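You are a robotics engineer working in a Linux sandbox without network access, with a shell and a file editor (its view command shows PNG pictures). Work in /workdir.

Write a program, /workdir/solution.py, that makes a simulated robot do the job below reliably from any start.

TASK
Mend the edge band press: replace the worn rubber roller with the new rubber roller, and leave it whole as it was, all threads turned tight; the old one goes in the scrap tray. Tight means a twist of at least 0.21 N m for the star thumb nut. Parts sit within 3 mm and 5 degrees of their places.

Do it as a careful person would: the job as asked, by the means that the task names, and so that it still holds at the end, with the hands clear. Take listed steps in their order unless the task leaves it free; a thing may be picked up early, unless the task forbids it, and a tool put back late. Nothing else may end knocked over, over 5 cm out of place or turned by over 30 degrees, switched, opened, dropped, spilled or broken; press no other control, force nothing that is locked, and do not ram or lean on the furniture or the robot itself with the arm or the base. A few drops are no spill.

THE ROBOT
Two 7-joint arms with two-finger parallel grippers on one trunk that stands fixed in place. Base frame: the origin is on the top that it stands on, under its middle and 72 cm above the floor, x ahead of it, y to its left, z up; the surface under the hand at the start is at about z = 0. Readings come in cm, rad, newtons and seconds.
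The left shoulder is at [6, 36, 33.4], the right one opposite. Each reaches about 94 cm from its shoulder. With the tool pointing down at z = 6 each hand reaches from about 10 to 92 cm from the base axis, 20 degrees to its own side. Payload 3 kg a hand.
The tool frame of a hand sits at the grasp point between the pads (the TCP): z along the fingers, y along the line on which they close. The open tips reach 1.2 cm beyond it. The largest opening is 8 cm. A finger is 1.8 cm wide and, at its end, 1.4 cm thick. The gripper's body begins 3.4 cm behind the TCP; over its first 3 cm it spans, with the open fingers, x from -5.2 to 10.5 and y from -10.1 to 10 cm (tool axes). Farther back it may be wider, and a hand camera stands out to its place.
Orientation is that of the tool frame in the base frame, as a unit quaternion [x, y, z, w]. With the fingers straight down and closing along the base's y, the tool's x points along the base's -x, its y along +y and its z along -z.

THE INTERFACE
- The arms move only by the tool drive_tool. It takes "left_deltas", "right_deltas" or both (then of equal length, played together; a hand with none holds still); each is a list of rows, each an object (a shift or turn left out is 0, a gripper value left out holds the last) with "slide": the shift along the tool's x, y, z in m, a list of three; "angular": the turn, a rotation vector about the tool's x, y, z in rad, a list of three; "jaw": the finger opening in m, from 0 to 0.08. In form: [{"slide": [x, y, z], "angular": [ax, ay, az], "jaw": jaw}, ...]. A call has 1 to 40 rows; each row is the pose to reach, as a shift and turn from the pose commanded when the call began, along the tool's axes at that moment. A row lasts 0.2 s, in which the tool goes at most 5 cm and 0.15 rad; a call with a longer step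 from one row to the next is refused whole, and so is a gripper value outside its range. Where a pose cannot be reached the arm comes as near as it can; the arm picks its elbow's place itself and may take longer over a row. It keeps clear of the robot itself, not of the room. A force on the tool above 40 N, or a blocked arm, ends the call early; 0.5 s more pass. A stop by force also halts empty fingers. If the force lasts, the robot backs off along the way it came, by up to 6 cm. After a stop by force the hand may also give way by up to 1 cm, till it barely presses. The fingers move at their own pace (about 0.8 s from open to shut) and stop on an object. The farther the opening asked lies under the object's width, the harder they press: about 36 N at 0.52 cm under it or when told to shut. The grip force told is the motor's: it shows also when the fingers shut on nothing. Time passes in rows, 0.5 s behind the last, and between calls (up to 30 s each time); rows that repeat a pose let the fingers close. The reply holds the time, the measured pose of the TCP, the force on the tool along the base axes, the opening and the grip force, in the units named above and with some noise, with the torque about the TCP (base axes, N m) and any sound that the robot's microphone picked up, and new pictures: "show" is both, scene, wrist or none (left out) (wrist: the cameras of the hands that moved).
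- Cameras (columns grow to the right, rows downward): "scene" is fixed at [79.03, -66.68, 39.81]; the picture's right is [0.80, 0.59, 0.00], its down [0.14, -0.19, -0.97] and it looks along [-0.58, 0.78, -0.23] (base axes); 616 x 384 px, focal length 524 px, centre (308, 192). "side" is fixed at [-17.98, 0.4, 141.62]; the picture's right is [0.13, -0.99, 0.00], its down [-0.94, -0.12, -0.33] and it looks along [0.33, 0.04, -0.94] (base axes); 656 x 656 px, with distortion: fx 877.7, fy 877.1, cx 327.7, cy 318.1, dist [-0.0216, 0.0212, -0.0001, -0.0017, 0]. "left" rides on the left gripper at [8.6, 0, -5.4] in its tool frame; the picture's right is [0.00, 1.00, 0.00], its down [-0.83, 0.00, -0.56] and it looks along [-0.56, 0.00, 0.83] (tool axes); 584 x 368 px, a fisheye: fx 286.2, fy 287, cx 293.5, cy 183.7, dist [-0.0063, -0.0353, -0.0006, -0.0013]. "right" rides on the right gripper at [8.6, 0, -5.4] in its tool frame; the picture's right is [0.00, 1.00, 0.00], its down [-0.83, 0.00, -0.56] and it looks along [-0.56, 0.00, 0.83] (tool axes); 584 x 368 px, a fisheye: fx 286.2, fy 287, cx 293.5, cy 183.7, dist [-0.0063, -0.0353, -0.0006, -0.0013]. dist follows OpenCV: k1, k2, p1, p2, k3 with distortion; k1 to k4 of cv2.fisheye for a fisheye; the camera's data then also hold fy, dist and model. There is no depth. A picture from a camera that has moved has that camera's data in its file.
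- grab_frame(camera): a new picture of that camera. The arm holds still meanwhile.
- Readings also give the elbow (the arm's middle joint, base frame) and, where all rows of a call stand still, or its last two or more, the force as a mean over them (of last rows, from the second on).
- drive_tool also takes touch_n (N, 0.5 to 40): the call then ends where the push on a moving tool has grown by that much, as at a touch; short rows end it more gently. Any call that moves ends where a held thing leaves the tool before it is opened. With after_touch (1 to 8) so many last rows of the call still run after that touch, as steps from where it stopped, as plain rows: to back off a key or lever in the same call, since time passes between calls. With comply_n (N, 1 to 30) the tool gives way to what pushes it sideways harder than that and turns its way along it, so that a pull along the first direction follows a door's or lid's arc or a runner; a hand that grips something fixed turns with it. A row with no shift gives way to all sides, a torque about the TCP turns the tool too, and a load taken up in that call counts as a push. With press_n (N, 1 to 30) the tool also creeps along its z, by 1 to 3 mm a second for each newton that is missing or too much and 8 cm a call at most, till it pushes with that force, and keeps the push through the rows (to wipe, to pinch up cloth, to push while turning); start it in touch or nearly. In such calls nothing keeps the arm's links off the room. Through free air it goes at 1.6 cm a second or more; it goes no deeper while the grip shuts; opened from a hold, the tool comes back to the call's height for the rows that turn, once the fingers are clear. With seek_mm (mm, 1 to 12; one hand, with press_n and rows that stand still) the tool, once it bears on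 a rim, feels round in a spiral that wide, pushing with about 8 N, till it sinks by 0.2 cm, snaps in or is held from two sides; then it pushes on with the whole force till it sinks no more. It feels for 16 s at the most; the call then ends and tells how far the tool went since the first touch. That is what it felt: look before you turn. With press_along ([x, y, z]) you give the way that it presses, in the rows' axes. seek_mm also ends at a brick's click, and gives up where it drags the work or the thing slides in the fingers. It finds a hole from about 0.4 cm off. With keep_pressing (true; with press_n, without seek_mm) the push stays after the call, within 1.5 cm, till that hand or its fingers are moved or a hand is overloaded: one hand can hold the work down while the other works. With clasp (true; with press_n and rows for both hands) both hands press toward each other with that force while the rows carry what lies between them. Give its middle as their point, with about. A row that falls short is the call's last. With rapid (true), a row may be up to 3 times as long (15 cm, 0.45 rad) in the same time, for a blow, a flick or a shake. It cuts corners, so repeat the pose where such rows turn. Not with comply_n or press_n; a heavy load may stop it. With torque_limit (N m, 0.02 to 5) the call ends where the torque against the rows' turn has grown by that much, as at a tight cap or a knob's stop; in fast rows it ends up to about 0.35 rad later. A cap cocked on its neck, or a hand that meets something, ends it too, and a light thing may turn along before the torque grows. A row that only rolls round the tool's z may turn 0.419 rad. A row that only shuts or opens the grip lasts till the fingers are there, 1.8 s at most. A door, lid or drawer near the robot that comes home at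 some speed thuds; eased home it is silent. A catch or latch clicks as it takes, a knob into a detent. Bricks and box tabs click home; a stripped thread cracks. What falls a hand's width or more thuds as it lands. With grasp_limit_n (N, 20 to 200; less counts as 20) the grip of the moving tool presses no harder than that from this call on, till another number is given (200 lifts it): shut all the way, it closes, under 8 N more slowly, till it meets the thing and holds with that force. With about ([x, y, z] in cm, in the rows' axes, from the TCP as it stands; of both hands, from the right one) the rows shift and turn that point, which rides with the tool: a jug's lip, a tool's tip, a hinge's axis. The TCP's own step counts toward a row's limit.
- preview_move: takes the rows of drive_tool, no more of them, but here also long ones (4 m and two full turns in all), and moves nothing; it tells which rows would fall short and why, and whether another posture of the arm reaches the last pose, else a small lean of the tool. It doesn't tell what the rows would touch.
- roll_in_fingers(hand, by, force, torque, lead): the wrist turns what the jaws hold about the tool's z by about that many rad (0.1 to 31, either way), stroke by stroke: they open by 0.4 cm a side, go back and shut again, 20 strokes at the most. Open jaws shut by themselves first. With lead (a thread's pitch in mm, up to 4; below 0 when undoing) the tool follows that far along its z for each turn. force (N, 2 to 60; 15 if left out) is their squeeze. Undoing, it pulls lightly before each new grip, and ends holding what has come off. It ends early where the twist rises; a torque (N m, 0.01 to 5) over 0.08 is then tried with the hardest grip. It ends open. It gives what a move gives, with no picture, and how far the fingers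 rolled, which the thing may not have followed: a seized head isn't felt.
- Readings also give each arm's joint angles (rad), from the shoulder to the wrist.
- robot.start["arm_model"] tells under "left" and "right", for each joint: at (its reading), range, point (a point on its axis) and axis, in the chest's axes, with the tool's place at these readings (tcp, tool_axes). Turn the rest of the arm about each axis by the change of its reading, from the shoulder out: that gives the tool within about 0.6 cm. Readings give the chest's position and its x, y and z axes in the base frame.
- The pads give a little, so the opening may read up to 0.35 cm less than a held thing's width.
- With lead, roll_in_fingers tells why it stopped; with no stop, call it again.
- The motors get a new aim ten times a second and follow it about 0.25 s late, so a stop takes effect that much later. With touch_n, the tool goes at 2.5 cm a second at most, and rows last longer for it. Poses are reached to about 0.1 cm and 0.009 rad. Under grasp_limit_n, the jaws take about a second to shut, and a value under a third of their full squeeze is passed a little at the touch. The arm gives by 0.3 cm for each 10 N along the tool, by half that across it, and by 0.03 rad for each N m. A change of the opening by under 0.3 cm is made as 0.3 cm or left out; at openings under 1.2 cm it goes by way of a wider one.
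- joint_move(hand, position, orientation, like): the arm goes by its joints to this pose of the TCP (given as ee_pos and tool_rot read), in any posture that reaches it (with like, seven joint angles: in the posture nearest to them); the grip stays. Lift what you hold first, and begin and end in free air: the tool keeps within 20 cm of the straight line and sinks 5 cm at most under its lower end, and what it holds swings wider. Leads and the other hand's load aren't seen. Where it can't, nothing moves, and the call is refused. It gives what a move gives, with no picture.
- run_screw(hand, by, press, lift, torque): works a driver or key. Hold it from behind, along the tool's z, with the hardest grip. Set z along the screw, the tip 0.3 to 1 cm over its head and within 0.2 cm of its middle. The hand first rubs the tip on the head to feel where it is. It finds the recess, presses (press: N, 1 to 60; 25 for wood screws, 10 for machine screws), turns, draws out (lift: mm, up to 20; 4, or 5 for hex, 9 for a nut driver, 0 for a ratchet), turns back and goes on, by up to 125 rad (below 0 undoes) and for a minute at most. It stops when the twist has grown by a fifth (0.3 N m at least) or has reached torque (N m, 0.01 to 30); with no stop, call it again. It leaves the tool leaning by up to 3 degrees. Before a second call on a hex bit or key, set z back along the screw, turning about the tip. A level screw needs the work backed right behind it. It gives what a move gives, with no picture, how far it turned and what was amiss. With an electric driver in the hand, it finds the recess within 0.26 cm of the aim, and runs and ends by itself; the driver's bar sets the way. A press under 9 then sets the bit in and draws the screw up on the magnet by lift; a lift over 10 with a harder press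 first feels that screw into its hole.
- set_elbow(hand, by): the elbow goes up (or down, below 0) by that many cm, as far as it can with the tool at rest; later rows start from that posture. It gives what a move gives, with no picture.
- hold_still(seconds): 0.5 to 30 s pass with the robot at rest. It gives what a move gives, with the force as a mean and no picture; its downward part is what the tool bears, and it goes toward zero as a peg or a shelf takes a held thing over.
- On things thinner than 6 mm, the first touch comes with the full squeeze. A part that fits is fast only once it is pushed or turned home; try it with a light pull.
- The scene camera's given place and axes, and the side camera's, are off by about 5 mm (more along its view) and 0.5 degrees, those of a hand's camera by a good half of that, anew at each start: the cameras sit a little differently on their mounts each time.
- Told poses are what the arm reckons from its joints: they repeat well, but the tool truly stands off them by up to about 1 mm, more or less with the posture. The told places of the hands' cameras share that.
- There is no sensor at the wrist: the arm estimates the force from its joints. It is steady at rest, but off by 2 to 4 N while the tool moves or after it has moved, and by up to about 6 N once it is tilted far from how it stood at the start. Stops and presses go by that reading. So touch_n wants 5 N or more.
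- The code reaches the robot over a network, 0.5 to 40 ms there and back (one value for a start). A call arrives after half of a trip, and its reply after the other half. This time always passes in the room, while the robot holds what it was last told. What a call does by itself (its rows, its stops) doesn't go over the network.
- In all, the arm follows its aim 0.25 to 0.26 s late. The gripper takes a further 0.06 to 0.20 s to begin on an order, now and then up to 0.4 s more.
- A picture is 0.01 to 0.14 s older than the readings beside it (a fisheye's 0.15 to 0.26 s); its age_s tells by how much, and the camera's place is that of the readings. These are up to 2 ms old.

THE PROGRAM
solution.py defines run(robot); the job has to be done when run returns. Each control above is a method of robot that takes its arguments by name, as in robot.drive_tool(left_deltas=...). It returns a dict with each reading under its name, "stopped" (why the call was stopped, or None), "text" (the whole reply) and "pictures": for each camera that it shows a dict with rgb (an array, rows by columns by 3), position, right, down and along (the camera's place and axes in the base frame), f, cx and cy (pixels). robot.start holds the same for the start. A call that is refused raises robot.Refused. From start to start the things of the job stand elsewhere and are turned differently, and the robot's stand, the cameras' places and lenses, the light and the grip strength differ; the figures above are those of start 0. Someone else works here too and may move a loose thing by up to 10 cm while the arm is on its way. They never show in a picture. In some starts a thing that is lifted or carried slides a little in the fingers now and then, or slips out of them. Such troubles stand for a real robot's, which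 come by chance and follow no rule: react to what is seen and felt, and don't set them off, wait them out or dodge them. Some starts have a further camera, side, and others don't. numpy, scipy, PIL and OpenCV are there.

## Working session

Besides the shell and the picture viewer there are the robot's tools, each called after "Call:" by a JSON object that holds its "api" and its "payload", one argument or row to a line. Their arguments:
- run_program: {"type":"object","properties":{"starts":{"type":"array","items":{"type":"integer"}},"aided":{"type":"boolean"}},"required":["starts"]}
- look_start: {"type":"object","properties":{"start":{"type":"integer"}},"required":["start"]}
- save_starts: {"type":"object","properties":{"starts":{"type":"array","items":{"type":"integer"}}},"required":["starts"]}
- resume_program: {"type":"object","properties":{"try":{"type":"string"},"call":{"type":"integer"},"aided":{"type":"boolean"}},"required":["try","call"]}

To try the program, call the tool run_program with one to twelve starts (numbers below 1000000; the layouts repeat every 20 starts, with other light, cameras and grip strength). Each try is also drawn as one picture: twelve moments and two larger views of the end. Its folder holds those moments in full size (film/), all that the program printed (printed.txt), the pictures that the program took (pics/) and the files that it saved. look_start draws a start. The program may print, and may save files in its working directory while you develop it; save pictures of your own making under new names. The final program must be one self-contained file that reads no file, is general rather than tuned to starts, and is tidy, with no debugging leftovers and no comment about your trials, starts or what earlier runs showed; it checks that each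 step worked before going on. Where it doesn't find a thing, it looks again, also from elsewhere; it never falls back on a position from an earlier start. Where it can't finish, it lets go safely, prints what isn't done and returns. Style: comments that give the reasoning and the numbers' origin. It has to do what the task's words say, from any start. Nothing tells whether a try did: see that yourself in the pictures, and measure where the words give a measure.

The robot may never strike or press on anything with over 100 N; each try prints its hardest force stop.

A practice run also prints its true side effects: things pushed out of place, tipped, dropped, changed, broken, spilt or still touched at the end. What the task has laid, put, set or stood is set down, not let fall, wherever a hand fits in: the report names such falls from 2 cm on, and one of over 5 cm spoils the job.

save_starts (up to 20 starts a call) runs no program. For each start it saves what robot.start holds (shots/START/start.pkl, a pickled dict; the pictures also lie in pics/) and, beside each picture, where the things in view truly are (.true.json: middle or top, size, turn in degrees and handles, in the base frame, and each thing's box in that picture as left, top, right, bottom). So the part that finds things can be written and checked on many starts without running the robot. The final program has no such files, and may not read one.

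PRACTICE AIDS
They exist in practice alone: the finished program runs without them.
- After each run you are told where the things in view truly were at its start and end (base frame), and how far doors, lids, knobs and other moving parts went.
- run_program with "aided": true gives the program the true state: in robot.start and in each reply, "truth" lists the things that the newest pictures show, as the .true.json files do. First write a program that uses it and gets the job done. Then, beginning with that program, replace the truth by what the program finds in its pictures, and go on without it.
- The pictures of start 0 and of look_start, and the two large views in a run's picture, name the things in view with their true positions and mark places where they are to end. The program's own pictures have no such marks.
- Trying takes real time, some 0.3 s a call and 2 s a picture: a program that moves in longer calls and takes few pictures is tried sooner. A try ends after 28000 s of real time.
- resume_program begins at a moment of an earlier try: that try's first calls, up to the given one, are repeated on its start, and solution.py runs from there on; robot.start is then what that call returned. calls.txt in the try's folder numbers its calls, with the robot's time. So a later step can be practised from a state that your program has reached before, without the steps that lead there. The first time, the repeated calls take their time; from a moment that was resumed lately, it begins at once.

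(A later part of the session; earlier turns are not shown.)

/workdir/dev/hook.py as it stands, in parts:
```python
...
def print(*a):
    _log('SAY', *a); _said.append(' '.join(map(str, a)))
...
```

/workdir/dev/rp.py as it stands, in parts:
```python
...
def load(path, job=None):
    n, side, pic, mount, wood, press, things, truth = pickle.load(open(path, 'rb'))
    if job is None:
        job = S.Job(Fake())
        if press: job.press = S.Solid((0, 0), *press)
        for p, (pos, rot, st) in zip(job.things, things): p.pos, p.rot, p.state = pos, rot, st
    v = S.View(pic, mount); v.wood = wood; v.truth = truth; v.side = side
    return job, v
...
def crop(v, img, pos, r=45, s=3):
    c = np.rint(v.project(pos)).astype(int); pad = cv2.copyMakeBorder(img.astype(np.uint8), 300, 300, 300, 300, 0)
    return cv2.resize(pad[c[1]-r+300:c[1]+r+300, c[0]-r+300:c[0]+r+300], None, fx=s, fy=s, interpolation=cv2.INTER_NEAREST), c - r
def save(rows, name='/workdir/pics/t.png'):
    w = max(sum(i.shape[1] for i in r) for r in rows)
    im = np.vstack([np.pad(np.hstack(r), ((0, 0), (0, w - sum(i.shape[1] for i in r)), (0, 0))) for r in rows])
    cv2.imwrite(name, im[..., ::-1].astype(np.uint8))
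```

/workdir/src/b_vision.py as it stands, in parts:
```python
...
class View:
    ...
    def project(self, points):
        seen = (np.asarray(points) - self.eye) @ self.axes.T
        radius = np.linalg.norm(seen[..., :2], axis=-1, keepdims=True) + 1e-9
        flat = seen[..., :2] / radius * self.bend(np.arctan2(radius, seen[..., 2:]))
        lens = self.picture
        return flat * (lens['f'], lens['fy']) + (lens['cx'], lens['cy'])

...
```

```bash
cd /workdir; grep -B4 -A2 "hand was stopped" runs/020_start26/log.txt | cut -c1-420; grep -B3 "guard slipped" runs/020_start35/log.txt | cut -c1-150; cat > /tmp/t1.py <<'E'
import sys; sys.path.insert(0,'dev')
from rp import *
rows=[[],[]]
for f in sorted(glob.glob('runs/020_start35/v*.pkl')):
    job,v=load(f)
    if v.eye[2]>30: continue
    t=[t for t in v.truth if t['name']=='star thumb nut' and t['tilt']>90]
    if t and np.linalg.norm(v.project(np.array(t[0]['centre']))-(292,130))<70 and len(rows[0])<5:
        rows[0].append(crop(v,v.picture['rgb'],np.array(t[0]['centre']),55,2)[0]); print(f[-8:],end=' ')
    t=[t for t in v.truth if t['name']=='finger guard' and t['tilt']>90]
    if t and len(rows[1])<2: rows[1].append(v.picture['rgb'][:280]); print('g',f[-8:],end=' ')
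save(rows)
E
python /tmp/t1.py
```

```text
153 pic right
BEST 1.0 level
EXAM finger guard True level [31.01 18.03  2.05] lean 0 yaw 0.36 ('TRUE', [31.1, 18.0, 2.1], 0, -90.0, 'err', array([-0.09,  0.03, -0.05]))
155 t308 drive r 25  [48.72, -18.18, 41.31] yaw 24.96 z(0.000 0.000) F [0.3, 1.4, 0.5] gap 6.44 q [-1.581, 0.363] el [13, -50, 62] the arm was blocke 
SAY Trying again, as the right hand was stopped on its way.
TEXT time: 307.7 | left_ee_pos: [56.02, 36.01, 54.01] | left_tool_rot: [-0.001, 1.0, 0.0, 0.002] | left_force: [-0.4, -0.1, -0.4] | left_wrist_torque: [-0.26, 0.03, -0.02] | left_finger_gap: 8.0 | left_finger_force: 0.0 | left_joint angles: [0.651, -0.202, -0.569, 1.723, -0.11, 1.588, 0.091] | left_elbow: [8.99, 39.29, 65.81] | right_ee_pos: [48.72, -18.18, 41.31] | right_tool_rot: [-0.216, 0.976, 0.0, 0.0] | right_f
157 t311 drive r 12  [31.76, 8.08, 35.95] yaw 0.36 z(-0.418 -0.003) F [-0.2, 1.7, 0.4] gap 6.44 q [-1.185, 0.791] el [11, -28, 65]  
193 t358 drive r 2  [27.99, 12.92, 13.1] yaw 90.32 z(0.001 -0.001) F [-1.6, -1.1, -0.5] gap 5.13 q [0.077, 0.103] el [26, -27, 57]  
194 t360 drive r 6 T [27.98, 12.93, 15.48] yaw 90.32 z(0.001 -0.001) F [-0.7, 0.3, -2.9] gap 5.13 q [0.024, 0.066] el [25, -28, 58]  
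196 t361 drive r 20  [33.12, 12.92, 14.7] yaw 90.32 z(-0.004 -0.001) F [-1.2, -1.3, -1.6] gap 4.15 q [0.021, -0.007] el [27, -28, 57] the held thing l
SAY Trying again, as the finger guard slipped out of the fingers.
0108.pkl 0112.pkl 0142.pkl 0146.pkl 0182.pkl g 0205.pkl g 0209.pkl 
```

View /workdir/pics/t.png

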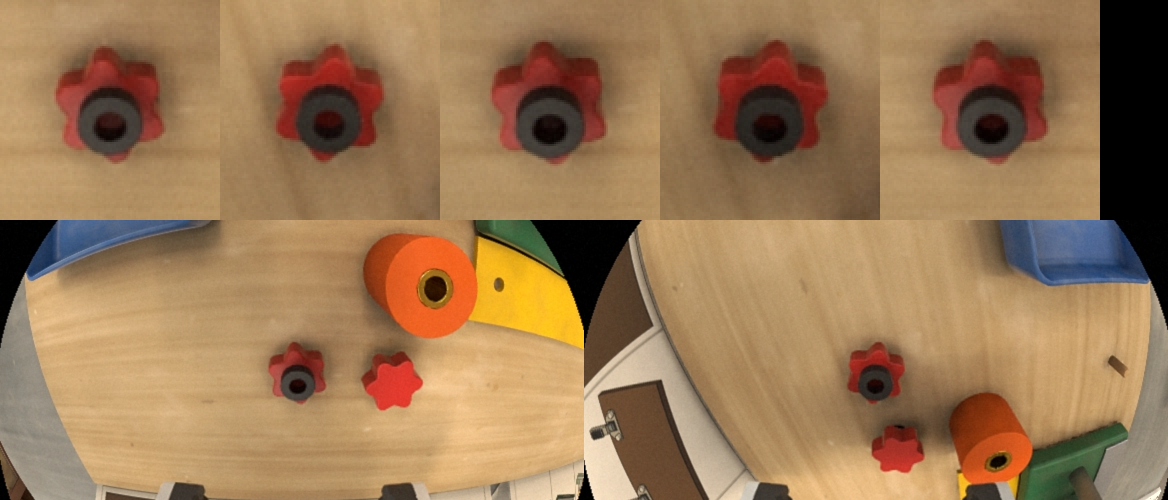

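```bash
cd /workdir; sed -n '/^9[0-9] /,/^160 /p' runs/020_start26/log.txt | grep -E "^[0-9]+ t" | awk '{printf "%s %s %s ", $1,$3,$4; match($0,/\[[^]]*\]/); printf "%s ", substr($0,RSTART,RLENGTH); match($0,/q \[.*\] el \[[^]]*\]/); print substr($0,RSTART,RLENGTH)}' | awk 'NR%2==0' | tail -19; grep -h "the arm was blocke" runs/01[3-9]*/log.txt runs/020*/log.txt | wc -l; python - <<'E'
import pickle
st=pickle.load(open('/workdir/shots/0/start.pkl','rb')); print(st['arm_model']['right']['range'], st['arm_model']['left']['range'])
E
```

```text
213 drive r [55.89, -35.94, 54.25] q [-0.03, -0.005] el [9, -36, 66]
215 joint l [41.46, 0.74, 54.01] q [0.78, -0.003] el [8, 34, 66]
218 joint l [55.99, 35.95, 54.02] q [0.663, 0.089] el [9, 39, 66]
221 drive r [31.72, 7.95, 36.08] q [0.791, 0.827] el [12, -29, 65]
229 drive r [55.76, -36.12, 53.99] q [-0.042, -0.003] el [9, -36, 66]
231 joint l [41.4, 0.72, 53.99] q [0.777, -0.003] el [8, 34, 66]
234 joint l [56.03, 36.0, 53.95] q [0.668, 0.094] el [9, 39, 66]
237 drive r [31.83, 8.08, 36.0] q [0.799, 0.826] el [12, -29, 65]
245 drive r [56.31, -35.87, 53.73] q [-0.023, -0.005] el [9, -36, 66]
247 joint l [41.43, 0.67, 53.99] q [0.789, 0.0] el [8, 34, 66]
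250 joint l [56.01, 35.96, 54.02] q [0.67, 0.096] el [9, 39, 66]
253 drive r [31.76, 8.17, 36.04] q [0.784, 0.824] el [12, -29, 65]
261 drive r [56.08, -35.84, 54.19] q [-0.03, -0.005] el [9, -36, 66]
263 joint l [41.32, 0.61, 54.0] q [0.771, 0.0] el [8, 34, 66]
266 joint l [55.98, 36.0, 54.0] q [0.616, 0.082] el [9, 39, 66]
269 drive r [31.79, 7.96, 36.06] q [0.792, 0.819] el [12, -29, 65]
277 drive r [56.44, -35.92, 53.9] q [-0.016, -0.01] el [9, -36, 66]
279 joint l [41.39, 0.7, 53.98] q [0.792, 0.003] el [8, 34, 66]
282 joint l [55.98, 35.97, 54.0] q [0.628, 0.087] el [9, 39, 66]
2
[[-2.86234, 2.86234], [-1.72788, 1.72788], [-2.86234, 2.86234], [0.10472, 3.03687], [-2.86234, 2.86234], [-0.57596, 3.12414], [-3.64774, 2.07694]] [[-2.86234, 2.86234], [-1.72788, 1.72788], [-2.86234, 2.86234], [0.10472, 3.03687], [-2.86234, 2.86234], [-0.57596, 3.12414], [-3.64774, 2.07694]]
```

```bash
cd /workdir && wc -l src/*.py && cat src/a_geometry.py
```

```text
  326 src/a_geometry.py
  258 src/b_vision.py
  281 src/c_arm.py
  350 src/d_workplace.py
  445 src/e_job.py
 1660 total
"""Replace the worn rubber roller of the edge band press.

The press is a stack on two studs and three pins: two star nuts, the finger
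guard, two spacer sleeves, the yoke, the brass collar and the roller.  The
right hand takes the stack apart, lays the parts on the board, swaps the
roller and builds the stack up again.  The left hand serves the places that lie
too near the right shoulder.  All places come from the hand cameras.

Lengths are in cm and angles in degrees, in the robot's base frame, unless a
comment says otherwise.  The sizes of the press and its board were measured in
the hand cameras' pictures, those of the hand likewise and by touch.
"""
import copy
import functools
import itertools

import cv2
import numpy as np
from scipy.ndimage import map_coordinates
from scipy.optimize import least_squares
from scipy.spatial import ConvexHull
from scipy.spatial.transform import Rotation

UP = np.array([0.0, 0.0, 1.0])
BOARD = 1.8       # top of the wooden board
BASE = 4.2        # top of the press's green base
STUD = 9.8        # the studs stand this far to either side of the middle pin
FINGERTIP = 1.24  # the fingertips reach this far beyond the TCP


class Stuck(Exception):
    """A step cannot be finished; the text says which and why."""


class Mishap(Exception):
    """Something went otherwise than planned; the step can be tried again."""


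class Slip(Mishap):
    """A part has left the fingers; last_seen is the part as it was held."""

    def __init__(self, arm, last_seen):
        super().__init__(f'the {last_seen.name} slipped out of the fingers')
        self.arm, self.last_seen = arm, last_seen


# ---------------------------------------------------------------- geometry

def turn(axis, angle):
    return Rotation.from_euler(axis, angle, degrees=True).as_matrix()


def spin(vector):
    """The rotation matrix of a rotation vector in rad."""
    return Rotation.from_rotvec(vector).as_matrix()


def spin_between(start, end):
    """The rotation vector (rad, in the axes of start) from start to end."""
    return Rotation.from_matrix(start.T @ end).as_rotvec()


def down(yaw, tilt=0.0):
    """Fingers down, the camera looking towards yaw; tilt > 0 raises the camera."""
    return turn('z', yaw) @ np.diag([-1.0, 1.0, -1.0]) @ turn('y', tilt)


def heading(rot):
    """The yaw of a frame, read from its y axis, which a tilt leaves alone."""
    return np.degrees(np.arctan2(-rot[0, 1], rot[1, 1]))


def wrap(angle):
    return (angle + 180) % 360 - 180


def length(vector):
    return float(np.linalg.norm(vector))


def along_ring(corners, spacing):
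    """Points at about this spacing round a closed polygon, none on a corner."""
    points = []
    for a, b in zip(corners, np.roll(corners, -1, axis=0)):
        count = max(1, round(length(b - a) / spacing))
        points.append(a + np.outer((np.arange(count) + 0.5) / count, b - a))
    return np.vstack(points)


def circle(radius, x=0.0, y=0.0, z=0.0):
    angles = np.arange(24) * np.pi / 12
    return np.c_[x + radius * np.cos(angles), y + radius * np.sin(angles), np.full(24, z)]


class Solid:
    """A box (size x, y, z) or a cylinder about its z (size diameter, height)."""

    def __init__(self, size, pos=(0, 0, 0), rot=np.eye(3), colours=()):
        self.round = len(size) == 2
        self.half = np.array([size[0], *size] if self.round else size, float) / 2
        self.pos, self.rot, self.colours = np.array(pos, float), rot, colours

    def at(self, pos, rot=None):
        other = copy.copy(self)
        other.pos, other.rot = np.array(pos, float), self.rot if rot is None else rot
        return other

    def shown(self):
        """The piece of it that has its colours."""
        return self

    def pieces(self):
        """The convex pieces that make it up."""
        return [self]

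    def world(self, points):
        return self.pos + np.asarray(points) @ self.rot.T

    def local(self, points):
        return (np.asarray(points) - self.pos) @ self.rot

    def corners(self):
        if self.round:
            radius, _, z = self.half
            return self.world(np.vstack([circle(radius, z=z), circle(radius, z=-z)]))
        return self.world(self.half * list(itertools.product((-1, 1), repeat=3)))

    def cloud(self):
        """Points through the solid, closer together than a stud with its margin is wide."""
        axes = [np.linspace(-h, h, int(2 * h / 0.9) + 2) for h in self.half]
        points = np.stack(np.meshgrid(*axes), -1).reshape(-1, 3)
        if self.round:
            points = points[np.hypot(*points[:, :2].T) <= self.half[0]]
        return np.vstack([self.world(points), self.corners()])

    def outline(self, eye):
        """Points on the silhouette, counter-clockwise as seen from an eye above."""
        corners = self.corners()
        rays = corners - eye
        hull = ConvexHull(rays[:, :2] / np.maximum(-rays[:, 2:], 0.1))
        return along_ring(corners[hull.vertices], 0.4)

    def top(self, x, y):
        """The height of the upper face over these places, 0 beside the solid."""
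        faces = ConvexHull(self.corners()).equations
        rise = np.where(np.abs(faces[:, 2]) < 1e-6, 1e-6, faces[:, 2])
        z = -(faces[:, 3] + x[..., None] * faces[:, 0] + y[..., None] * faces[:, 1]) / rise
        upper, lower = z[..., rise > 0].min(-1), z[..., rise < 0].max(-1)
        return np.where(upper >= lower, upper, 0)


class Part(Solid):
    """A loose thing.  Its x is the width that the fingers span, its z points up.

    seat is its middle in the frame of the press, and spot the place in that frame near
    which it is laid by.  grip is the height of the TCP over its underside, and marks are
    dark shapes on its top (stripes or holes).  ledges are the heights over its seat at
    which a long part meets the tip or the shoulder of a peg.
    """
    EITHER_WAY_UP = True

    def __init__(self, name, size, colours, seat=None, spot=None, grip=None, marks=(), ledges=()):
        super().__init__(size, colours=colours)
        self.name, self.seat, self.spot, self.grip, self.marks = name, seat, spot, grip, marks
        self.width, self.ledges = size[0], ledges
        # seated: on its studs or pin.  level: upright on a flat surface.  askew: in any
        # other pose, or known only roughly.  unknown: in the hand, or yet to be found.
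        self.state = 'unknown'
        self.seen_from = None  # the yaw of the look that last measured it

    def put(self, pose, state):
        self.pos, self.rot, self.state = pose.pos, pose.rot, state

    def lean(self):
        return np.degrees(np.arccos(np.clip(self.rot[2, 2], -1, 1)))

    def rests(self, yaw):
        """The ways it may lie on a flat surface: its turn and the height of its middle."""
        ways = [(turn('z', yaw), self.half[2])]
        if self.round:
            ways += [(turn('z', a) @ turn('y', 90), self.half[0]) for a in (0, 45, 90, 135)]
        return ways

    def righting(self, axis):
        """The hand's tilt that best stands up a part with this axis in the tool frame.

        Also returns the lean that is left: at the board the hand can tilt only from -35
        (the camera touches) to 50 degrees (the box opposite does).
        """
        tilt = 7.5 + wrap(np.degrees(np.arctan2(axis[0], -axis[2])) - 7.5)
        possible = np.clip(tilt, -35, 50)
        return possible, abs(tilt - possible)

    def holds(self):
        """Poses of the hand that grip the part: (cost, position, turn, room to go higher)."""
        top_grip = self.world([0, 0, self.grip - self.half[2]])
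        # The pads must cover 0.38 of its side at the least.
        room = 2 * self.half[2] + FINGERTIP - 0.38 - self.grip
        if not self.round:
            return [(abs(off), top_grip + off * self.rot[:, 1], self.rot @ down(yaw), room)
                    for yaw in (90, -90) for off in (0, -2.5, 2.5)]
        if self.lean() < 12:
            return [(0, top_grip, down(yaw), room) for yaw in range(0, 360, 10)]
        # It lies or leans: close across its axis, tilted so that it can be stood up.
        axis = self.rot[:, 2]
        yaws = [np.degrees(np.arctan2(axis[1], axis[0])) + more for more in (0, 180)]
        if self.lean() > 168:
            yaws = range(0, 360, 20)
        return [(self.righting(axis @ down(yaw, tilt))[1] / 8 + abs(tilt) / 100, self.pos,
                 down(yaw, tilt), 0.75) for yaw in yaws for tilt in (50, 40, 25, 10, 0, -20, -35)]


class Nut(Part):
    EITHER_WAY_UP = False
    STROKES = 9
    strokes = STROKES  # of the wrist that it takes to get it off

    def shown(self):
        """Only the star is red; the hub under it is black.  The lobes' hull is 3.1 across."""
        return Solid((3.1, 1.1), self.world([0, 0, 0.5]), self.rot, self.colours)

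    def rests(self, yaw):
        return [(np.eye(3), self.half[2]), (turn('y', 180), self.half[2])]


class Tray(Part):
    def pieces(self):
        x, y, z = 2 * self.half
        walls = [((0.6, y, z), (side * (x - 0.6) / 2, 0, 0)) for side in (-1, 1)]
        walls += [((x, 0.6, z), (0, side * (y - 0.6) / 2, 0)) for side in (-1, 1)]
        floor = ((x, y, 0.4), (0, 0, 0.2 - z / 2))
        return [Solid(size, self.world(pos), self.rot) for size, pos in (*walls, floor)]

    def contains(self, part):
        return bool(np.all(np.abs(self.local(part.pos)) < self.half + (-1, -1, 0.2)))

    def rests(self, yaw):
        """It is nearly square, so its blob does not tell which way it is turned."""
        return [(turn('z', yaw + more), self.half[2]) for more in (0, 45, 90, 135)]


def guard_stripes():
    """The guard's six slanted stripes, counter-clockwise."""
    corners = np.array([(-1, -1), (1, -1), (1, 1), (-1, 1)]) * (2.0, 0.483)
    return [np.array([(x, y + (k - 2.5) * 2.25 - 0.3125 * x, 0.25) for x, y in corners])
            for k in range(6)]


def press_fixtures():
    """What stays on the board, in the frame of the press: x ahead, y along the yoke."""
    steel = ('steel', 'black')
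    solids = [Solid((35, 86, BOARD), (9, 0, BOARD / 2)),
              Solid((11, 25, BASE), (-0.5, 0, BASE / 2)),
              Solid((3.2, 24.4, 0.1), (-4.2, 0, BASE), colours=('steel', 'red')),  # FEED plate
              Solid((0.8, 6.3), (0, 0, 7.35), colours=steel),                      # middle pin
              Solid((1.0, 2.0), (-3, -19.5, 2.8), colours=('brown',)),             # peg
              Solid((1.5, 12, 2.0), (13, 27, 2.8), colours=('brown',)),            # row of pegs
              Solid((15, 14, 1.2), (1, 28, 2.4), colours=('brown',)),              # two battens
              Solid((33, 90, 0.4), (36.5, 0, 13.1), turn('y', -54))]               # leaflets
    for side in (-1, 1):
        solids += [Solid((4.4, 5.2), (0, 5 * side, 6.8), colours=steel),           # steel roller
                   Solid((0.8, 1.1), (0, 5 * side, 9.95), colours=steel),          # its pin
                   Solid((1.6, 5.2), (0, STUD * side, 6.8), colours=steel),        # post
                   Solid((0.8, 4.4), (0, STUD * side, 11.6), colours=steel)]       # stud
    return solids


# The robot's own fixed parts: the camera pole with its clamp, and the feet of both arms.
TALL, CEILING = 100, 60  # too high to be passed over, and the highest that a path may go
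ROBOT = [Solid((6, TALL), (0, 0, TALL / 2)), Solid((15, 13), (0, 0, 6.5), colours=('steel', 'black')),
         Solid((10, TALL), (6, 36, TALL / 2)), Solid((10, TALL), (6, -36, TALL / 2)),
         Solid((17, 14), (6, 36, 7)), Solid((17, 14), (6, -36, 7))]

# The hand without its fingers, in the tool frame: palm, side box, camera with stalk, wrist.
# It is taken 0.25 lower than it is, for safety.
CAMERA = np.array([8.6, 0, -5.4])
HAND = (0, 0, 0.25) + np.vstack([solid.cloud() for solid in (
    Solid((4.2, 20.2, 7.6), (0, 0, -7.2)), Solid((3.2, 3.6, 6), (-3.6, 0, -7.4)),
    Solid((2.6, 3.0, 2.6), (9.2, 0, -6.5), turn('y', -34)),
    Solid((6, 2, 1), (5, 0, -8.2), turn('y', -20)), Solid((10, 10), (0, 0, -16)))])


@functools.cache
def hand_cloud(opening):
    """The hand with its fingers, which are 1.4 thick at the end and spread above."""
    fingers = [Solid(size, (0, side * (opening / 2 + out), z)).cloud() for side in (-1, 1)
               for size, out, z in (((1.8, 1.4, 1.8), 0.7, FINGERTIP - 0.9),
                                    ((2.0, 2.4, 2.8), 1.5, -2.0))]
    return np.vstack([HAND, *fingers])


class Terrain:
    """The height of the highest thing over each place, with all things widened by a margin.

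    The hand always comes from above, so this tells how low it may go anywhere.
    """
    CELL = 0.2
    ORIGIN = np.array([-10.0, -80.0])
    SHAPE = (450, 850)

    def __init__(self, solids):
        self.heights = {0: np.zeros(self.SHAPE, np.float32)}
        for solid in solids:
            corners = solid.corners()
            (i0, i1), (j0, j1) = self.cells(np.array([corners.min(0), corners.max(0)]))
            i, j = np.mgrid[i0:i1 + 1, j0:j1 + 1]
            top = solid.top(self.ORIGIN[0] + i * self.CELL, self.ORIGIN[1] + j * self.CELL)
            self.heights[0][i, j] = np.maximum(self.heights[0][i, j], top)

    def cells(self, points):
        index = np.rint((points[..., :2] - self.ORIGIN) / self.CELL).astype(int)
        index = np.clip(index, 0, np.array(self.SHAPE) - 1)
        return index[..., 0], index[..., 1]

    def height(self, points, margin=0):
        if margin not in self.heights:
            size = 2 * round(margin / self.CELL) + 1
            disc = cv2.getStructuringElement(cv2.MORPH_ELLIPSE, (size, size))
            self.heights[margin] = cv2.dilate(self.heights[0], disc)
        return self.heights[margin][self.cells(points)]

    def clearance(self, points, margin=0):
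        """How far the points could sink together before one touches."""
        return float((points[:, 2] - self.height(points, margin)).min())
```

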